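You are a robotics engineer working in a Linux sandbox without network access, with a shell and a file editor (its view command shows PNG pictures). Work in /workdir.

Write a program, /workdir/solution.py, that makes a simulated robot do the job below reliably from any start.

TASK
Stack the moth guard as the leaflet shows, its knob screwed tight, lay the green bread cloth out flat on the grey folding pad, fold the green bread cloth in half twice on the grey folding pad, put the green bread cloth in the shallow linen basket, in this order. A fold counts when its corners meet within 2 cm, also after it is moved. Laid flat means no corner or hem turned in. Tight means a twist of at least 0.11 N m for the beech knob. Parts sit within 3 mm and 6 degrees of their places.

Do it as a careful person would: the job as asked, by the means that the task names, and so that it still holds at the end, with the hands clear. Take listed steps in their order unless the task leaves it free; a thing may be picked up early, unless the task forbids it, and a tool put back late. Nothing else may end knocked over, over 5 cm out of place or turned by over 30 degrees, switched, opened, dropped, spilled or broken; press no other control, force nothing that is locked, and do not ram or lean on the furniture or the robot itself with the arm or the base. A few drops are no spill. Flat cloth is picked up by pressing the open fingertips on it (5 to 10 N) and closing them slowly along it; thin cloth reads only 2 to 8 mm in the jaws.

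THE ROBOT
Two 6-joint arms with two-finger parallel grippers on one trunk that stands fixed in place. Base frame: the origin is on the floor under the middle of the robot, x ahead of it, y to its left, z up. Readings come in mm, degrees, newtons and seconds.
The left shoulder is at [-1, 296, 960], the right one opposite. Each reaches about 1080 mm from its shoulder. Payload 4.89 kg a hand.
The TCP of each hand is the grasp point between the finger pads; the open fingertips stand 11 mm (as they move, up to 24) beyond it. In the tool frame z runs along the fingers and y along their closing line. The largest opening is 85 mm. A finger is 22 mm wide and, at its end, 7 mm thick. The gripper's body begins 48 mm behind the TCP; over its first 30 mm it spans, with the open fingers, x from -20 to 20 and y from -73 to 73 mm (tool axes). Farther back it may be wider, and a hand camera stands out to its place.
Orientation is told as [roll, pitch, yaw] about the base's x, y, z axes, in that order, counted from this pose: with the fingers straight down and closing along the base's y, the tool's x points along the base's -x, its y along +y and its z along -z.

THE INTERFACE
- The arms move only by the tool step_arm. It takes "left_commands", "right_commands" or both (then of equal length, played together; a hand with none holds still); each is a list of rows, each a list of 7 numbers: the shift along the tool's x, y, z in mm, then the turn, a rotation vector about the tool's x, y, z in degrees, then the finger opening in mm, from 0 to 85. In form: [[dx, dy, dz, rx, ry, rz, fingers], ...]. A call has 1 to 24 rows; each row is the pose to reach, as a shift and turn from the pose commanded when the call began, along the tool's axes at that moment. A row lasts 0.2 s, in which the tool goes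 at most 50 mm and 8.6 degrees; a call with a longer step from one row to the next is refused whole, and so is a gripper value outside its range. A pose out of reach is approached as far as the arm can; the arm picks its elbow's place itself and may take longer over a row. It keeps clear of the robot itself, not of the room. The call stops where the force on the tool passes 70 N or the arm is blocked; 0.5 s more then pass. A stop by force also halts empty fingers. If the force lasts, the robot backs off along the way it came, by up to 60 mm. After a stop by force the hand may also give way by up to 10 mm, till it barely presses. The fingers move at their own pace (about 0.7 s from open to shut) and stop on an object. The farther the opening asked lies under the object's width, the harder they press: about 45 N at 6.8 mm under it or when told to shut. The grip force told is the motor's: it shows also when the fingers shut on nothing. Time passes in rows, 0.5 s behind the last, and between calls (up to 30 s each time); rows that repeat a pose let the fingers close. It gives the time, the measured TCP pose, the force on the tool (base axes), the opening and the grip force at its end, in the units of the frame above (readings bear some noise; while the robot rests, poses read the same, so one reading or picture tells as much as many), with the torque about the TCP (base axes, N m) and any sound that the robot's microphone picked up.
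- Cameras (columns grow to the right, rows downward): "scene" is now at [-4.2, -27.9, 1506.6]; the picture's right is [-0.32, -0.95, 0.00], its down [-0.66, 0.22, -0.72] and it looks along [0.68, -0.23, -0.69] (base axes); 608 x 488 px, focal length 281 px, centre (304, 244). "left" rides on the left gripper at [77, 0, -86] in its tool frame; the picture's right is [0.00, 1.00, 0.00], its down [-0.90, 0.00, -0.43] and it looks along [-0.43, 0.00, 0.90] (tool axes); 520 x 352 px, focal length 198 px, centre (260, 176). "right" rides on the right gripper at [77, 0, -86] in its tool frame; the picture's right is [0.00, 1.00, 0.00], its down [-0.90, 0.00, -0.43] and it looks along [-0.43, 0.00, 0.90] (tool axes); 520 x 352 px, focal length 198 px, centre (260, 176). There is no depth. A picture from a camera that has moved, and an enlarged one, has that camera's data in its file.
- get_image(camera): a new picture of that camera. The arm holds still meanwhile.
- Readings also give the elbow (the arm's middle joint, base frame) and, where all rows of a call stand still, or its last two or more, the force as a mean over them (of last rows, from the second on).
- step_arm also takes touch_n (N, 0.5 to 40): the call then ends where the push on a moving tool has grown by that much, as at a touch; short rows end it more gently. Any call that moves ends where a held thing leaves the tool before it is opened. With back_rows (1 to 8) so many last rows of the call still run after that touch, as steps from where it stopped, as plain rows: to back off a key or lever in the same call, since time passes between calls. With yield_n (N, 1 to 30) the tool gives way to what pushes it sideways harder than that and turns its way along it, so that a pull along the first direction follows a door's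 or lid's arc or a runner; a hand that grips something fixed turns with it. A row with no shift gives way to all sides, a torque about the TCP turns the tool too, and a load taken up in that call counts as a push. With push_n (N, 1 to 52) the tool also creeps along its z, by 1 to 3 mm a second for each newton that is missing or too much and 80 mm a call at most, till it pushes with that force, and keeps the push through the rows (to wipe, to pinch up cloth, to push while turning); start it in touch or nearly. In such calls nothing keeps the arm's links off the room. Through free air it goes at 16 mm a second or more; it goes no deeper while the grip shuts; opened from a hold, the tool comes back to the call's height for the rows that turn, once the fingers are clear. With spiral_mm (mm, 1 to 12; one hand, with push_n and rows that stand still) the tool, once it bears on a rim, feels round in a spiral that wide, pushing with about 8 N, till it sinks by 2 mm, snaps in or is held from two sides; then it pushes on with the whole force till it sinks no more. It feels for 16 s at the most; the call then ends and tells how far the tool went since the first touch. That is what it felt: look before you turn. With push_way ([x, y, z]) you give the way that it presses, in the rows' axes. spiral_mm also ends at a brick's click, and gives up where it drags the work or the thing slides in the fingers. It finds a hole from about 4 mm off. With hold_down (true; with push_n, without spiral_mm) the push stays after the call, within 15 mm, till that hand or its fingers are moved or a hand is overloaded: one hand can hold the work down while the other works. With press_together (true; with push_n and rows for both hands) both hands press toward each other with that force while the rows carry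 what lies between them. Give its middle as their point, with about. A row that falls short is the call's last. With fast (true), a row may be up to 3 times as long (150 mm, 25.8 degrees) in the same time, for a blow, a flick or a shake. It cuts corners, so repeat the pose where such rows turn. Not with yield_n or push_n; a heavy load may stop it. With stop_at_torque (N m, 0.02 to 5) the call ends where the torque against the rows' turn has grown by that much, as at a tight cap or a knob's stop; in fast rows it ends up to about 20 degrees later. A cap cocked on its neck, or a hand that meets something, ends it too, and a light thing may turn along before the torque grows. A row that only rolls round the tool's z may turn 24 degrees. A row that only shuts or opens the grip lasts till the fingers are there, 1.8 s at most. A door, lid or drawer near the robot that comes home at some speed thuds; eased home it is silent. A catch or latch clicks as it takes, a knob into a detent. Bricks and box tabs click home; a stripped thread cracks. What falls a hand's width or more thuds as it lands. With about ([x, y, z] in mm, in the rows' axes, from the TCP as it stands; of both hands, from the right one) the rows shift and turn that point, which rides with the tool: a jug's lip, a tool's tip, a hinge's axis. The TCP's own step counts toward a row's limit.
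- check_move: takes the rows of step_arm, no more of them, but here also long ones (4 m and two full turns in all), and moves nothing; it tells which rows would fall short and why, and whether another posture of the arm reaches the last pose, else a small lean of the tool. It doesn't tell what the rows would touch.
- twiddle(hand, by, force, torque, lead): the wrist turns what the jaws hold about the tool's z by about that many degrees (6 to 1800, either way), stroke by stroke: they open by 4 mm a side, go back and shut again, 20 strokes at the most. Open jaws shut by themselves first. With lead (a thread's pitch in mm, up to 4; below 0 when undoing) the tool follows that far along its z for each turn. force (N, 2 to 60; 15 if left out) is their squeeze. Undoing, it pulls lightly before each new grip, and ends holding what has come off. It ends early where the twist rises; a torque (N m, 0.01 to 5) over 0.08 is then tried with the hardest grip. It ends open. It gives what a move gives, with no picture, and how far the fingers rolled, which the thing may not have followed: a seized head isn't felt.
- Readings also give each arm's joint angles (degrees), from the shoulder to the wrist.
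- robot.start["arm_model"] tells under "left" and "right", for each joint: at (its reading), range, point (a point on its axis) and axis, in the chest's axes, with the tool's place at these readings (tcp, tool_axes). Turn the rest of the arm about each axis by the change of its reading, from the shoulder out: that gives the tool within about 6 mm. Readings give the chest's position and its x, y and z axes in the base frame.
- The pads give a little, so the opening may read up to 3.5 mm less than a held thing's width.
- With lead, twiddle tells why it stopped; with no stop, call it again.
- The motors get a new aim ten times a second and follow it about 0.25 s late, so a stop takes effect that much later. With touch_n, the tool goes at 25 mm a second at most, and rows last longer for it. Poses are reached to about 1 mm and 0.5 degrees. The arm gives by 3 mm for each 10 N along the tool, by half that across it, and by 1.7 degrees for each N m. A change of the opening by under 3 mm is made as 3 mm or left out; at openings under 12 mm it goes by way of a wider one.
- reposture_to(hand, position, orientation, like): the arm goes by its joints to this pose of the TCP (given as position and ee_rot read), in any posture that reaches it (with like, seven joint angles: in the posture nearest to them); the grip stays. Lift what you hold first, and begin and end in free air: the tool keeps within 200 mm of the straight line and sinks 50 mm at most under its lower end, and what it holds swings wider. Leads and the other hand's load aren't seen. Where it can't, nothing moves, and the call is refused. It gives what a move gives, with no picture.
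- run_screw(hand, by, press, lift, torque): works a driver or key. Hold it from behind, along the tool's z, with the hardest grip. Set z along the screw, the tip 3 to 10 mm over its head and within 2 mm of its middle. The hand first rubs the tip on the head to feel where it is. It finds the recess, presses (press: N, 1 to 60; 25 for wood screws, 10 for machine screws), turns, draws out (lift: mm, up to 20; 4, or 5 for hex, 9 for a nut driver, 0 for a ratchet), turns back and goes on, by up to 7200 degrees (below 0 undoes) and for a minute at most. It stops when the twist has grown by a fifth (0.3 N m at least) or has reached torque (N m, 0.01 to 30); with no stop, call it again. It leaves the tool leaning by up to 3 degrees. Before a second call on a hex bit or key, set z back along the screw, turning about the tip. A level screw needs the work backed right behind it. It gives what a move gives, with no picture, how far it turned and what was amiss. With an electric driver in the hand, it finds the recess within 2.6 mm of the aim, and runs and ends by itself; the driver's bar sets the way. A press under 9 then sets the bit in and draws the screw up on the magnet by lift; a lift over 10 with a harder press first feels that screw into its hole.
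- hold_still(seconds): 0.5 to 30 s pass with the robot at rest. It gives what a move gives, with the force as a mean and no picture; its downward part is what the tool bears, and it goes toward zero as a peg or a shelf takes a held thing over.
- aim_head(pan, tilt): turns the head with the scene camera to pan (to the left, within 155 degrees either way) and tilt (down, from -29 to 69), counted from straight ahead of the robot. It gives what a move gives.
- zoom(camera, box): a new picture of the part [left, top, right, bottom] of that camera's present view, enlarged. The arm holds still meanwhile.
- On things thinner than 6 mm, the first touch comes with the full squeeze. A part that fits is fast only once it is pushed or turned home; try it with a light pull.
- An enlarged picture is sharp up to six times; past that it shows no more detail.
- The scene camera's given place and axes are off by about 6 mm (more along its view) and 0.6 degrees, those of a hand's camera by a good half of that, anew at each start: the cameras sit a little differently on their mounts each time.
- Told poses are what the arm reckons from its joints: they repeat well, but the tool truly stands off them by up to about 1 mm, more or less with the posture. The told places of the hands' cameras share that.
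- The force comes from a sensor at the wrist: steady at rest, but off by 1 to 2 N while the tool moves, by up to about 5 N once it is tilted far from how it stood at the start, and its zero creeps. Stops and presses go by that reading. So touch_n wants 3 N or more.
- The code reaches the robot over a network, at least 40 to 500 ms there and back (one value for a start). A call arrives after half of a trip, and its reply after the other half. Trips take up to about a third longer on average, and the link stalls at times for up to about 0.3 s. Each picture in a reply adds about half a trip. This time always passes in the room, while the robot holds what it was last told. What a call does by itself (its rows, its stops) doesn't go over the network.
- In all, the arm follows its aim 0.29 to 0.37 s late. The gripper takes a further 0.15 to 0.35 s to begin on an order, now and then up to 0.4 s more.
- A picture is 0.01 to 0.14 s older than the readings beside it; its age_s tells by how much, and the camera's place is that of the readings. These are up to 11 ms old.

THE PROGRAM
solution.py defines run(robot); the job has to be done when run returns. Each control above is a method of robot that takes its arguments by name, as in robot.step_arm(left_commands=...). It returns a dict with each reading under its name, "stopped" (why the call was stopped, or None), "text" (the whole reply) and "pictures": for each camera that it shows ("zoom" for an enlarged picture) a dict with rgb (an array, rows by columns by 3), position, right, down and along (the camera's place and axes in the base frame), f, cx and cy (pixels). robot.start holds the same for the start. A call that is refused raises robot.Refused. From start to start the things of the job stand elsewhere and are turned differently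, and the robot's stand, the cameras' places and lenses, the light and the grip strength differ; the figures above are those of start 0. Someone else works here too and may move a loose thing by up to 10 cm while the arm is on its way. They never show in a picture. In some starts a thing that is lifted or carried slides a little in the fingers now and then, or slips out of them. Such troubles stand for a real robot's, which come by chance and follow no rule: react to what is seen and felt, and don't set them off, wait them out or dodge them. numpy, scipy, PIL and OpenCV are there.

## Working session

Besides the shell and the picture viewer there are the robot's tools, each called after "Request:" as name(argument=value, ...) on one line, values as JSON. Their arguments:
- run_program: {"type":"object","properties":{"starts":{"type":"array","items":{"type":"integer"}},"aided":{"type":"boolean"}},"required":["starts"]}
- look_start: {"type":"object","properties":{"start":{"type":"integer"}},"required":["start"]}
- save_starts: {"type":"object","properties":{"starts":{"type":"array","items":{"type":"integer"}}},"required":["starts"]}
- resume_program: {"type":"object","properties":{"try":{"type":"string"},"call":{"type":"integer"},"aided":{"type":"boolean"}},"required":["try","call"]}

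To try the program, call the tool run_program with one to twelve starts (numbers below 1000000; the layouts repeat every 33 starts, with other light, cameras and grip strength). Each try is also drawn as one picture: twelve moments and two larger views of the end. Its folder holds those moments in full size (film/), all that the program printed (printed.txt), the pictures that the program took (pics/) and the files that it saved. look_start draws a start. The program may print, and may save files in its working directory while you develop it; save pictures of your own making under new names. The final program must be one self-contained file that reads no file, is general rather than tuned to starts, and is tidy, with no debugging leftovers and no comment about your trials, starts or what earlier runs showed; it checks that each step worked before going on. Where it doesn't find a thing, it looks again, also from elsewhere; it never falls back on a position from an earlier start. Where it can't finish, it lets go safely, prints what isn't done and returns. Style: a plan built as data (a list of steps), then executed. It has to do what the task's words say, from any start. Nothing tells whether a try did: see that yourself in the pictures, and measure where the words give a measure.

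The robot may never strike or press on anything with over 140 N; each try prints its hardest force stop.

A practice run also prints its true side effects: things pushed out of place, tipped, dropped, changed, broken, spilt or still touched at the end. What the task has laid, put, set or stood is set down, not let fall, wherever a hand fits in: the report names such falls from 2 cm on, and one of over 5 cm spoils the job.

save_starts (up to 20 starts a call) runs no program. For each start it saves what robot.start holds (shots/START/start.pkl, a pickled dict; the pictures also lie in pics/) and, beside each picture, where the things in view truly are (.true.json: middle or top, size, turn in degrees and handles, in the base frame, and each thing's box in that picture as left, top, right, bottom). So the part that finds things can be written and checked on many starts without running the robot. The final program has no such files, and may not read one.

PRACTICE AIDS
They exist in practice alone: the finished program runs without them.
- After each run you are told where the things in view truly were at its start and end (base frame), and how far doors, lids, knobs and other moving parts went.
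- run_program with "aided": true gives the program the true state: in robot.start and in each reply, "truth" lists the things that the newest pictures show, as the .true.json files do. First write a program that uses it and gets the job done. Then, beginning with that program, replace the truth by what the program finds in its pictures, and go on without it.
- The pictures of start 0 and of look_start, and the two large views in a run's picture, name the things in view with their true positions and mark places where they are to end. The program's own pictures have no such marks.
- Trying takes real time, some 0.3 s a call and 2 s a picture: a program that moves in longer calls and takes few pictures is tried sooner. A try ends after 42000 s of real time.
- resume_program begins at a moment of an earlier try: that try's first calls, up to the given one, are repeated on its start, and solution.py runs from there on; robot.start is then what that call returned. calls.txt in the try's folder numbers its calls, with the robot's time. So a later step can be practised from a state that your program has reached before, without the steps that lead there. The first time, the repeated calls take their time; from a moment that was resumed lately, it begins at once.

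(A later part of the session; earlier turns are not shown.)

Request:
run_program(starts=[858,859,860,861,862,863,864,865,866,867,868,869])

```text
start 858: the program ran to its end; ended at 1187 s after 535 calls; force stops 0; side effects: none; picture: runs/058_start858/film.png
truly, at the start (base frame, mm): moth guard foot middle [761.0, -116.0, 822.0], turned -96.0 degrees; cedar ring middle [662.0, 85.0, 754.0], turned 116.0 degrees; lavender capsule middle [777.0, -36.0, 761.0], turned -61.0 degrees; cedar ring middle [609.0, -9.0, 754.0], turned -119.0 degrees; lavender capsule middle [892.0, 15.0, 761.0], turned -96.0 degrees; cedar ring middle [740.0, 32.0, 757.0], turned -96.0 degrees; lavender capsule middle [906.0, -79.0, 761.0], turned -84.0 degrees; cedar ring middle [674.0, -121.0, 757.0], turned 64.0 degrees; beech knob middle [835.0, -121.0, 763.0], turned -119.0 degrees; green bread cloth middle [778.0, -380.0, 767.0], its own corners [[874.0, -388.0, 757.0], [796.0, -458.0, 743.0], [716.0, -422.0, 754.0], [815.0, -299.0, 773.0]], 22% lying open; basket top [708.0, -753.0, 747.0], turned -87.0 degrees; shallow linen basket middle [708.0, -753.0, 764.0], turned -87.0 degrees
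truly, at the end (base frame, mm): moth guard foot middle [760.0, -115.0, 822.0], turned -96.0 degrees; cedar ring middle [760.0, -115.0, 841.0], turned 93.0 degrees; lavender capsule middle [760.0, -115.0, 790.0], turned -65.0 degrees; cedar ring middle [760.0, -115.0, 807.0], turned -129.0 degrees; lavender capsule middle [760.0, -115.0, 824.0], turned -119.0 degrees; cedar ring middle [760.0, -116.0, 773.0], turned -96.0 degrees; lavender capsule middle [760.0, -114.0, 858.0], turned -117.0 degrees; cedar ring middle [760.0, -115.0, 876.0], turned 56.0 degrees; beech knob middle [760.0, -115.0, 894.0], turned 18.0 degrees; green bread cloth middle [715.0, -760.0, 752.0], its own corners [[635.0, -674.0, 752.0], [633.0, -681.0, 754.0], [630.0, -673.0, 748.0], [634.0, -672.0, 749.0]], 26% lying open; grey folding pad top [775.0, -399.0, 742.0], turned -96.0 degrees; basket top [708.0, -753.0, 747.0], turned -87.0 degrees
Could not stack part 7, a cedar ring: stopped in row 8 (left hand): the held thing left the tool; the commanded pose is now the measured one.
Could not lay the cloth out flat: the lowest corner of the cloth eludes the jaws.
The job is done.

start 859: the program ran to its end; ended at 951 s after 415 calls; force stops 0; side effects: none; picture: runs/058_start859/film.png
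truly, at the start (base frame, mm): moth guard foot middle [755.0, -52.0, 826.0], turned -96.0 degrees; cedar ring middle [656.0, 106.0, 759.0], turned -96.0 degrees; lavender capsule middle [810.0, 90.0, 763.0], turned -96.0 degrees; cedar ring middle [648.0, 25.0, 759.0], turned -96.0 degrees; lavender capsule middle [830.0, 20.0, 763.0], turned -113.0 degrees; cedar ring middle [731.0, 70.0, 759.0], turned -100.0 degrees; lavender capsule middle [899.0, -4.0, 763.0], turned -137.0 degrees; cedar ring middle [602.0, -71.0, 758.0], turned -119.0 degrees; beech knob middle [830.0, -76.0, 765.0], turned -18.0 degrees; green bread cloth middle [743.0, -308.0, 766.0], its own corners [[853.0, -276.0, 748.0], [780.0, -382.0, 745.0], [641.0, -352.0, 754.0], [775.0, -201.0, 751.0]], 26% lying open; basket top [799.0, -687.0, 749.0], turned -90.0 degrees; moth guard board middle [762.0, 14.0, 748.0], turned -96.0 degrees
truly, at the end (base frame, mm): moth guard foot middle [755.0, -53.0, 826.0], turned -95.0 degrees; cedar ring middle [755.0, -52.0, 882.0], turned -106.0 degrees; lavender capsule middle [755.0, -53.0, 793.0], turned -126.0 degrees; cedar ring middle [755.0, -52.0, 846.0], turned -95.0 degrees; lavender capsule middle [756.0, -53.0, 829.0], turned -123.0 degrees; cedar ring middle [755.0, -52.0, 775.0], turned -114.0 degrees; lavender capsule middle [756.0, -52.0, 864.0], turned -148.0 degrees; cedar ring middle [756.0, -53.0, 811.0], turned -127.0 degrees; beech knob middle [755.0, -53.0, 901.0], turned 103.0 degrees; green bread cloth middle [796.0, -693.0, 754.0], its own corners [[728.0, -600.0, 752.0], [712.0, -606.0, 750.0], [714.0, -607.0, 756.0], [711.0, -609.0, 752.0]], 26% lying open; grey folding pad top [789.0, -334.0, 744.0], turned -92.0 degrees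; basket top [799.0, -687.0, 749.0], turned -90.0 degrees
The job is done.

start 860: the program ran to its end; ended at 2208 s after 1044 calls; force stops 0; side effects: none; picture: runs/058_start860/film.png
truly, at the start (base frame, mm): moth guard foot middle [757.0, -122.0, 828.0], turned -97.0 degrees; cedar ring middle [661.0, 95.0, 756.0], turned -42.0 degrees; lavender capsule middle [757.0, -31.0, 763.0], turned 110.0 degrees; cedar ring middle [687.0, -37.0, 759.0], turned 77.0 degrees; lavender capsule middle [888.0, 20.0, 763.0], turned -97.0 degrees; cedar ring middle [740.0, 38.0, 759.0], turned -97.0 degrees; lavender capsule middle [879.0, -60.0, 763.0], turned -97.0 degrees; cedar ring middle [640.0, -157.0, 759.0], turned 170.0 degrees; beech knob middle [865.0, -139.0, 765.0], turned -97.0 degrees; green bread cloth middle [723.0, -377.0, 768.0], its own corners [[824.0, -370.0, 745.0], [741.0, -442.0, 744.0], [617.0, -385.0, 744.0], [751.0, -319.0, 774.0]], 22% lying open; basket top [654.0, -794.0, 748.0], turned -97.0 degrees; shallow linen basket middle [654.0, -794.0, 765.0], turned -97.0 degrees
truly, at the end (base frame, mm): moth guard foot middle [757.0, -122.0, 828.0], turned -96.0 degrees; cedar ring middle [757.0, -122.0, 849.0], turned -103.0 degrees; lavender capsule middle [757.0, -122.0, 794.0], turned 120.0 degrees; cedar ring middle [757.0, -122.0, 775.0], turned 67.0 degrees; lavender capsule middle [757.0, -122.0, 867.0], turned -97.0 degrees; cedar ring middle [757.0, -121.0, 885.0], turned -114.0 degrees; lavender capsule middle [757.0, -122.0, 830.0], turned -96.0 degrees; cedar ring middle [758.0, -122.0, 812.0], turned 151.0 degrees; beech knob middle [757.0, -122.0, 905.0], turned -80.0 degrees; green bread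 cloth middle [654.0, -811.0, 753.0], its own corners [[589.0, -706.0, 752.0], [581.0, -716.0, 749.0], [587.0, -720.0, 766.0], [588.0, -719.0, 754.0]], 26% lying open; grey folding pad top [770.0, -399.0, 743.0], turned -97.0 degrees; basket top [654.0, -794.0, 748.0], turned -97.0 degrees
Could not fold the cloth in half again: the corners of the cloth do not meet.
Could not fold the cloth in half: the cloth does not lie flat.
Could not lay the cloth out flat: the cloth does not come to lie flat.
Could not lay the cloth out flat: the cloth has slipped from the jaws.
The job is done.

start 861: the program ran to its end; ended at 1227 s after 506 calls; force stops 0; side effects: none; picture: runs/058_start861/film.png
truly, at the start (base frame, mm): moth guard foot middle [765.0, 62.0, 817.0], turned -87.0 degrees; cedar ring middle [629.0, 246.0, 752.0], turned -79.0 degrees; lavender capsule middle [803.0, 198.0, 758.0], turned 12.0 degrees; cedar ring middle [608.0, 138.0, 751.0], turned 63.0 degrees; lavender capsule middle [868.0, 216.0, 758.0], turned -87.0 degrees; cedar ring middle [718.0, 197.0, 754.0], turned -120.0 degrees; lavender capsule middle [889.0, 118.0, 758.0], turned -2.0 degrees; cedar ring middle [618.0, 2.0, 752.0], turned -161.0 degrees; beech knob middle [675.0, 118.0, 759.0], turned -96.0 degrees; green bread cloth middle [842.0, -200.0, 766.0], its own corners [[937.0, -162.0, 744.0], [870.0, -266.0, 740.0], [742.0, -251.0, 740.0], [854.0, -169.0, 771.0]], 20% lying open; grey folding pad top [824.0, -213.0, 739.0], turned -87.0 degrees; basket top [784.0, -616.0, 744.0], turned -72.0 degrees; moth guard board middle [761.0, 129.0, 743.0], turned -87.0 degrees
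truly, at the end (base frame, mm): moth guard foot middle [765.0, 62.0, 817.0], turned -87.0 degrees; cedar ring middle [764.0, 62.0, 870.0], turned -91.0 degrees; lavender capsule middle [765.0, 62.0, 786.0], turned 0.0 degrees; cedar ring middle [764.0, 62.0, 803.0], turned 87.0 degrees; lavender capsule middle [764.0, 61.0, 820.0], turned -78.0 degrees; cedar ring middle [765.0, 62.0, 769.0], turned -116.0 degrees; lavender capsule middle [764.0, 62.0, 854.0], turned -23.0 degrees; cedar ring middle [764.0, 62.0, 837.0], turned -159.0 degrees; beech knob middle [765.0, 62.0, 889.0], turned 50.0 degrees; green bread cloth middle [794.0, -620.0, 748.0], its own corners [[688.0, -559.0, 745.0], [691.0, -560.0, 748.0], [694.0, -557.0, 748.0], [693.0, -569.0, 749.0]], 26% lying open; grey folding pad top [824.0, -213.0, 739.0], turned -87.0 degrees; basket top [784.0, -616.0, 744.0], turned -72.0 degrees
Could not lay the cloth out flat: the cloth is not in sight.
The job is done.

start 862: the program ran to its end; ended at 1486 s after 694 calls; force stops 0; side effects: none; picture: runs/058_start862/film.png
truly, at the start (base frame, mm): moth guard foot middle [772.0, -105.0, 817.0], turned -92.0 degrees; cedar ring middle [672.0, 94.0, 744.0], turned -104.0 degrees; lavender capsule middle [875.0, -54.0, 752.0], turned -66.0 degrees; cedar ring middle [655.0, 0.0, 747.0], turned -96.0 degrees; lavender capsule middle [872.0, 41.0, 752.0], turned -92.0 degrees; cedar ring middle [740.0, 43.0, 747.0], turned -92.0 degrees; lavender capsule middle [752.0, -28.0, 752.0], turned 37.0 degrees; cedar ring middle [625.0, -135.0, 747.0], turned -109.0 degrees; beech knob middle [908.0, -115.0, 753.0], turned -15.0 degrees; green bread cloth middle [829.0, -358.0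, 760.0], its own corners [[917.0, -319.0, 734.0], [850.0, -423.0, 732.0], [738.0, -404.0, 732.0], [838.0, -268.0, 780.0]], 21% lying open; grey folding pad top [813.0, -378.0, 731.0], turned -89.0 degrees; basket top [766.0, -743.0, 737.0], turned -85.0 degrees; moth guard board middle [775.0, -39.0, 736.0], turned -92.0 degrees
truly, at the end (base frame, mm): moth guard foot middle [771.0, -104.0, 817.0], turned -91.0 degrees; cedar ring middle [771.0, -103.0, 876.0], turned -124.0 degrees; lavender capsule middle [771.0, -103.0, 857.0], turned -54.0 degrees; cedar ring middle [771.0, -104.0, 838.0], turned -88.0 degrees; lavender capsule middle [771.0, -103.0, 820.0], turned -100.0 degrees; cedar ring middle [771.0, -104.0, 764.0], turned -96.0 degrees; lavender capsule middle [771.0, -103.0, 783.0], turned 34.0 degrees; cedar ring middle [771.0, -103.0, 801.0], turned -92.0 degrees; beech knob middle [771.0, -104.0, 896.0], turned -109.0 degrees; green bread cloth middle [775.0, -749.0, 742.0], its own corners [[683.0, -669.0, 737.0], [698.0, -659.0, 738.0], [682.0, -668.0, 739.0], [689.0, -668.0, 742.0]], 26% lying open; grey folding pad top [813.0, -378.0, 731.0], turned -89.0 degrees; basket top [766.0, -743.0, 737.0], turned -85.0 degrees
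Could not fold the cloth in half: the corners of the cloth do not meet.
The job is done.

start 863: the program ran to its end; ended at 1208 s after 550 calls; force stops 0; side effects: none; picture: runs/058_start863/film.png
truly, at the start (base frame, mm): moth guard foot middle [779.0, 155.0, 835.0], turned -84.0 degrees; cedar ring middle [608.0, 326.0, 761.0], turned -2.0 degrees; lavender capsule middle [777.0, 230.0, 768.0], turned 152.0 degrees; cedar ring middle [614.0, 226.0, 762.0], turned -75.0 degrees; lavender capsule middle [882.0, 309.0, 768.0], turned -84.0 degrees; cedar ring middle [727.0, 293.0, 764.0], turned -84.0 degrees; lavender capsule middle [871.0, 219.0, 768.0], turned -149.0 degrees; cedar ring middle [699.0, 91.0, 762.0], turned -172.0 degrees; beech knob middle [892.0, 162.0, 769.0], turned -84.0 degrees; green bread cloth middle [839.0, -112.0, 773.0], its own corners [[950.0, -66.0, 748.0], [889.0, -185.0, 748.0], [728.0, -164.0, 748.0], [847.0, -25.0, 792.0]], 23% lying open; basket top [850.0, -530.0, 752.0], turned -85.0 degrees; moth guard board middle [772.0, 219.0, 752.0], turned -84.0 degrees
truly, at the end (base frame, mm): moth guard foot middle [779.0, 153.0, 835.0], turned -84.0 degrees; cedar ring middle [778.0, 153.0, 819.0], turned -9.0 degrees; lavender capsule middle [779.0, 153.0, 876.0], turned 140.0 degrees; cedar ring middle [779.0, 153.0, 857.0], turned -66.0 degrees; lavender capsule middle [779.0, 153.0, 838.0], turned -70.0 degrees; cedar ring middle [779.0, 153.0, 781.0], turned -100.0 degrees; lavender capsule middle [778.0, 153.0, 800.0], turned -149.0 degrees; cedar ring middle [778.0, 153.0, 896.0], turned 180.0 degrees; beech knob middle [779.0, 153.0, 916.0], turned 47.0 degrees; green bread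 cloth middle [857.0, -540.0, 756.0], its own corners [[765.0, -460.0, 759.0], [764.0, -458.0, 757.0], [770.0, -468.0, 766.0], [772.0, -460.0, 759.0]], 27% lying open; grey folding pad top [859.0, -120.0, 748.0], turned -84.0 degrees; basket top [850.0, -530.0, 752.0], turned -85.0 degrees
Could not stack part 2, a lavender capsule: the rod is not where it was.
Could not screw the knob tight: the beech knob is not in the jaws.
The job is done.

start 864: the program ran to its end; ended at 2183 s after 1028 calls; force stops 0; side effects: none; picture: runs/058_start864/film.png
truly, at the start (base frame, mm): moth guard foot middle [776.0, -25.0, 818.0], turned -87.0 degrees; cedar ring middle [632.0, 108.0, 747.0], turned -143.0 degrees; lavender capsule middle [796.0, 96.0, 751.0], turned -173.0 degrees; cedar ring middle [691.0, 34.0, 747.0], turned -90.0 degrees; lavender capsule middle [878.0, 129.0, 751.0], turned -87.0 degrees; cedar ring middle [732.0, 120.0, 747.0], turned -87.0 degrees; lavender capsule middle [877.0, 63.0, 751.0], turned -166.0 degrees; cedar ring middle [658.0, -44.0, 747.0], turned -160.0 degrees; beech knob middle [850.0, -23.0, 753.0], turned 116.0 degrees; green bread cloth middle [855.0, -280.0, 752.0], its own corners [[965.0, -238.0, 732.0], [885.0, -355.0, 732.0], [743.0, -247.0, 732.0], [913.0, -195.0, 732.0]], 24% lying open; basket top [807.0, -716.0, 736.0], turned -97.0 degrees; moth guard board middle [772.0, 42.0, 735.0], turned -87.0 degrees
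truly, at the end (base frame, mm): moth guard foot middle [777.0, -26.0, 818.0], turned -88.0 degrees; cedar ring middle [778.0, -26.0, 801.0], turned -138.0 degrees; lavender capsule middle [777.0, -25.0, 782.0], turned -180.0 degrees; cedar ring middle [777.0, -26.0, 764.0], turned -84.0 degrees; lavender capsule middle [778.0, -26.0, 858.0], turned -83.0 degrees; cedar ring middle [778.0, -26.0, 839.0], turned -94.0 degrees; lavender capsule middle [778.0, -26.0, 820.0], turned -173.0 degrees; cedar ring middle [778.0, -26.0, 877.0], turned -175.0 degrees; beech knob middle [777.0, -26.0, 897.0], turned 152.0 degrees; green bread cloth middle [812.0, -728.0, 740.0], its own corners [[738.0, -635.0, 737.0], [736.0, -637.0, 742.0], [738.0, -632.0, 744.0], [741.0, -639.0, 751.0]], 26% lying open; grey folding pad top [838.0, -298.0, 731.0], turned -87.0 degrees; basket top [807.0, -716.0, 736.0], turned -97.0 degrees
Could not stack part 5, a cedar ring: stopped in row 6 (left hand): the held thing left the tool; the commanded pose is now the measured one.
Could not fold the cloth in half again: the corners of the cloth do not meet.
Could not fold the cloth in half: the cloth does not lie flat.
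Could not lay the cloth out flat: stopped in row 4 (left hand): the held thing left the tool; the commanded pose is now the measured one.
Could not lay the cloth out flat: the cloth does not come to lie flat.
The job is done.

start 865: the program ran to its end; ended at 967 s after 428 calls; force stops 0; side effects: none; picture: runs/058_start865/film.png
truly, at the start (base frame, mm): moth guard foot middle [791.0, 8.0, 815.0], turned -89.0 degrees; cedar ring middle [640.0, 204.0, 747.0], turned 149.0 degrees; lavender capsule middle [831.0, 162.0, 753.0], turned -89.0 degrees; cedar ring middle [681.0, 121.0, 749.0], turned -171.0 degrees; lavender capsule middle [909.0, 163.0, 753.0], turned -89.0 degrees; cedar ring middle [751.0, 161.0, 749.0], turned -89.0 degrees; lavender capsule middle [875.0, 45.0, 753.0], turned -161.0 degrees; cedar ring middle [709.0, 39.0, 749.0], turned -127.0 degrees; beech knob middle [932.0, -16.0, 755.0], turned 100.0 degrees; green bread cloth middle [772.0, -239.0, 761.0], its own corners [[860.0, -210.0, 745.0], [788.0, -309.0, 735.0], [683.0, -284.0, 735.0], [781.0, -189.0, 763.0]], 19% lying open; basket top [781.0, -648.0, 739.0], turned -89.0 degrees; shallow linen basket middle [781.0, -648.0, 758.0], turned -89.0 degrees
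truly, at the end (base frame, mm): moth guard foot middle [792.0, 8.0, 815.0], turned -90.0 degrees; cedar ring middle [792.0, 8.0, 800.0], turned 120.0 degrees; lavender capsule middle [792.0, 8.0, 783.0], turned -101.0 degrees; cedar ring middle [792.0, 7.0, 835.0], turned 176.0 degrees; lavender capsule middle [792.0, 7.0, 853.0], turned -104.0 degrees; cedar ring middle [791.0, 7.0, 871.0], turned -116.0 degrees; lavender capsule middle [792.0, 7.0, 818.0], turned -152.0 degrees; cedar ring middle [791.0, 8.0, 765.0], turned -122.0 degrees; beech knob middle [792.0, 8.0, 890.0], turned -180.0 degrees; green bread cloth middle [785.0, -656.0, 743.0], its own corners [[703.0, -569.0, 743.0], [700.0, -575.0, 745.0], [702.0, -568.0, 740.0], [702.0, -570.0, 742.0]], 25% lying open; grey folding pad top [839.0, -267.0, 734.0], turned -89.0 degrees; basket top [781.0, -648.0, 739.0], turned -89.0 degrees
The job is done.

start 866: the program ran to its end; ended at 933 s after 398 calls; force stops 0; side effects: none; picture: runs/058_start866/film.png
truly, at the start (base frame, mm): moth guard foot middle [757.0, 58.0, 823.0], turned -77.0 degrees; cedar ring middle [702.0, 229.0, 751.0], turned 88.0 degrees; lavender capsule middle [830.0, 219.0, 756.0], turned -89.0 degrees; cedar ring middle [730.0, 155.0, 751.0], turned 92.0 degrees; lavender capsule middle [905.0, 220.0, 756.0], turned -89.0 degrees; cedar ring middle [821.0, 153.0, 751.0], turned -23.0 degrees; lavender capsule middle [933.0, 119.0, 756.0], turned 164.0 degrees; cedar ring middle [630.0, 114.0, 749.0], turned -39.0 degrees; beech knob middle [875.0, 60.0, 757.0], turned -143.0 degrees; green bread cloth middle [778.0, -190.0, 763.0], its own corners [[895.0, -172.0, 745.0], [808.0, -272.0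, 736.0], [695.0, -242.0, 747.0], [803.0, -121.0, 786.0]], 21% lying open; basket top [794.0, -571.0, 740.0], turned -87.0 degrees; shallow linen basket middle [794.0, -571.0, 758.0], turned -87.0 degrees
truly, at the end (base frame, mm): moth guard foot middle [757.0, 58.0, 823.0], turned -77.0 degrees; cedar ring middle [756.0, 58.0, 845.0], turned 42.0 degrees; lavender capsule middle [756.0, 58.0, 788.0], turned -100.0 degrees; cedar ring middle [756.0, 58.0, 884.0], turned 86.0 degrees; lavender capsule middle [756.0, 58.0, 826.0], turned -118.0 degrees; cedar ring middle [758.0, 58.0, 768.0], turned -22.0 degrees; lavender capsule middle [757.0, 58.0, 864.0], turned -176.0 degrees; cedar ring middle [756.0, 58.0, 807.0], turned -56.0 degrees; beech knob middle [757.0, 58.0, 904.0], turned -133.0 degrees; green bread cloth middle [795.0, -566.0, 745.0], its own corners [[710.0, -483.0, 743.0], [704.0, -493.0, 744.0], [703.0, -494.0, 745.0], [702.0, -489.0, 742.0]], 26% lying open; grey folding pad top [839.0, -209.0, 736.0], turned -89.0 degrees; basket top [794.0, -571.0, 741.0], turned -87.0 degrees
The job is done.

start 867: the program ran to its end; ended at 1092 s after 476 calls; force stops 0; side effects: none; picture: runs/058_start867/film.png
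truly, at the start (base frame, mm): moth guard foot middle [792.0, -109.0, 822.0], turned -89.0 degrees; cedar ring middle [641.0, 54.0, 756.0], turned 32.0 degrees; lavender capsule middle [828.0, -31.0, 761.0], turned 127.0 degrees; cedar ring middle [640.0, -63.0, 755.0], turned -90.0 degrees; lavender capsule middle [866.0, 33.0, 761.0], turned 94.0 degrees; cedar ring middle [754.0, 36.0, 757.0], turned -89.0 degrees; lavender capsule middle [904.0, -37.0, 761.0], turned -89.0 degrees; cedar ring middle [663.0, -151.0, 757.0], turned -8.0 degrees; beech knob middle [859.0, -135.0, 762.0], turned 144.0 degrees; green bread cloth middle [795.0, -384.0, 765.0], its own corners [[900.0, -347.0, 742.0], [817.0, -451.0, 742.0], [707.0, -426.0, 751.0], [827.0, -350.0, 767.0]], 22% lying open; basket top [800.0, -755.0, 747.0], turned -98.0 degrees; moth guard board middle [791.0, -43.0, 746.0], turned -89.0 degrees
truly, at the end (base frame, mm): moth guard foot middle [776.0, -97.0, 822.0], turned -89.0 degrees; cedar ring middle [775.0, -98.0, 842.0], turned -3.0 degrees; lavender capsule middle [776.0, -98.0, 790.0], turned 131.0 degrees; cedar ring middle [776.0, -98.0, 807.0], turned -14.0 degrees; lavender capsule middle [775.0, -98.0, 825.0], turned 83.0 degrees; cedar ring middle [776.0, -97.0, 772.0], turned -100.0 degrees; cedar ring middle [775.0, -98.0, 877.0], turned -1.0 degrees; beech knob middle [776.0, -97.0, 896.0], turned 35.0 degrees; green bread cloth middle [806.0, -767.0, 750.0], its own corners [[741.0, -664.0, 748.0], [742.0, -665.0, 749.0], [747.0, -666.0, 753.0], [737.0, -674.0, 752.0]], 26% lying open; grey folding pad top [802.0, -391.0, 741.0], turned -94.0 degrees; basket top [800.0, -755.0, 747.0], turned -98.0 degrees
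Could not stack part 6, a lavender capsule: stopped in row 4 (left hand): the held thing left the tool; the commanded pose is now the measured one.
The job is done.

start 868: the program ran to its end; ended at 1264 s after 608 calls; force stops 0; side effects: none; picture: runs/058_start868/film.png
truly, at the start (base frame, mm): moth guard foot middle [835.0, -35.0, 823.0], turned -12.0 degrees; cedar ring middle [606.0, 150.0, 748.0], turned 148.0 degrees; lavender capsule middle [818.0, 74.0, 755.0], turned -89.0 degrees; cedar ring middle [619.0, 32.0, 750.0], turned -16.0 degrees; lavender capsule middle [887.0, 125.0, 755.0], turned -86.0 degrees; cedar ring middle [733.0, 89.0, 751.0], turned 115.0 degrees; lavender capsule middle [892.0, 45.0, 755.0], turned -86.0 degrees; cedar ring middle [708.0, -24.0, 751.0], turned 178.0 degrees; beech knob middle [923.0, -32.0, 757.0], turned 112.0 degrees; green bread cloth middle [761.0, -305.0, 757.0], its own corners [[876.0, -267.0, 763.0], [817.0, -376.0, 736.0], [681.0, -373.0, 736.0], [774.0, -156.0, 737.0]], 28% lying open; grey folding pad top [844.0, -309.0, 735.0], turned -86.0 degrees; basket top [832.0, -686.0, 740.0], turned -94.0 degrees; moth guard board middle [775.0, 32.0, 739.0], turned -86.0 degrees; shallow linen basket middle [832.0, -686.0, 757.0], turned -94.0 degrees
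truly, at the end (base frame, mm): moth guard foot middle [822.0, -27.0, 823.0], turned -12.0 degrees; cedar ring middle [822.0, -27.0, 807.0], turned 133.0 degrees; lavender capsule middle [822.0, -27.0, 787.0], turned -94.0 degrees; cedar ring middle [821.0, -26.0, 884.0], turned -61.0 degrees; lavender capsule middle [822.0, -27.0, 826.0], turned -96.0 degrees; cedar ring middle [822.0, -26.0, 768.0], turned 105.0 degrees; lavender capsule middle [821.0, -27.0, 864.0], turned -87.0 degrees; cedar ring middle [821.0, -27.0, 845.0], turned -178.0 degrees; beech knob middle [822.0, -27.0, 905.0], turned 24.0 degrees; green bread cloth middle [836.0, -693.0, 744.0], its own corners [[760.0, -606.0, 751.0], [759.0, -599.0, 741.0], [758.0, -599.0, 744.0], [764.0, -601.0, 745.0]], 26% lying open; grey folding pad top [844.0, -309.0, 735.0], turned -86.0 degrees; basket top [832.0, -686.0, 740.0], turned -94.0 degrees
Could not stack part 5, a cedar ring: the cedar ring does not go onto the rod.
Could not stack part 7, a cedar ring: the cedar ring does not go onto the rod.
Could not lay the cloth out flat: stopped in row 8 (right hand): the held thing left the tool; the commanded pose is now the measured one.
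The job is done.

start 869: the program ran to its end; ended at 1130 s after 452 calls; force stops 0; side effects: mg knob on the floor; picture: runs/058_start869/film.png
truly, at the start (base frame, mm): moth guard foot middle [804.0, -21.0, 827.0], turned -86.0 degrees; cedar ring middle [652.0, 157.0, 755.0], turned 162.0 degrees; lavender capsule middle [834.0, 128.0, 761.0], turned -86.0 degrees; cedar ring middle [648.0, 53.0, 756.0], turned 2.0 degrees; lavender capsule middle [760.0, 56.0, 761.0], turned 78.0 degrees; cedar ring middle [939.0, 48.0, 757.0], turned -117.0 degrees; lavender capsule middle [858.0, 66.0, 761.0], turned -34.0 degrees; cedar ring middle [666.0, -44.0, 757.0], turned -56.0 degrees; beech knob middle [968.0, -34.0, 756.0], turned -100.0 degrees; green bread cloth middle [820.0, -290.0, 761.0], its own corners [[949.0, -280.0, 743.0], [878.0, -359.0, 742.0], [701.0, -314.0, 742.0], [809.0, -113.0, 774.0]], 36% lying open; grey folding pad top [853.0, -299.0, 741.0], turned -87.0 degrees; basket top [782.0, -666.0, 746.0], turned -89.0 degrees; shallow linen basket middle [782.0, -666.0, 764.0], turned -89.0 degrees; moth guard board middle [800.0, 45.0, 745.0], turned -86.0 degrees
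truly, at the end (base frame, mm): moth guard foot middle [804.0, -21.0, 827.0], turned -86.0 degrees; cedar ring middle [804.0, -21.0, 848.0], turned 141.0 degrees; lavender capsule middle [804.0, -21.0, 830.0], turned -101.0 degrees; cedar ring middle [803.0, -21.0, 811.0], turned -18.0 degrees; lavender capsule middle [804.0, -21.0, 792.0], turned 63.0 degrees; cedar ring middle [805.0, -21.0, 886.0], turned -114.0 degrees; lavender capsule middle [805.0, -22.0, 867.0], turned -38.0 degrees; cedar ring middle [805.0, -22.0, 774.0], turned 49.0 degrees; beech knob middle [507.0, 398.0, 14.0], turned 85.0 degrees; green bread cloth middle [819.0, -297.0, 758.0], its own corners [[957.0, -291.0, 742.0], [868.0, -358.0, 742.0], [700.0, -309.0, 742.0], [809.0, -114.0, 774.0]], 39% lying open; grey folding pad top [853.0, -299.0, 741.0], turned -87.0 degrees; basket top [782.0, -666.0, 746.0], turned -89.0 degrees
Could not screw the knob tight: stopped in row 11 (left hand): the held thing left the tool; the commanded pose is now the measured one.
Could not screw the knob tight: no loose beech knob is in sight.
Could not screw the knob tight: no loose beech knob is in sight.
Could not screw the knob tight: no loose beech knob is in sight.
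Could not screw the knob tight: the beech knob is not in the jaws.
Could not screw the knob tight: no loose beech knob is in sight.
Not done: screw the knob tight; find the table's edge; lay the cloth out flat; fold the cloth in half; fold the cloth in half again; put the cloth in the basket
```

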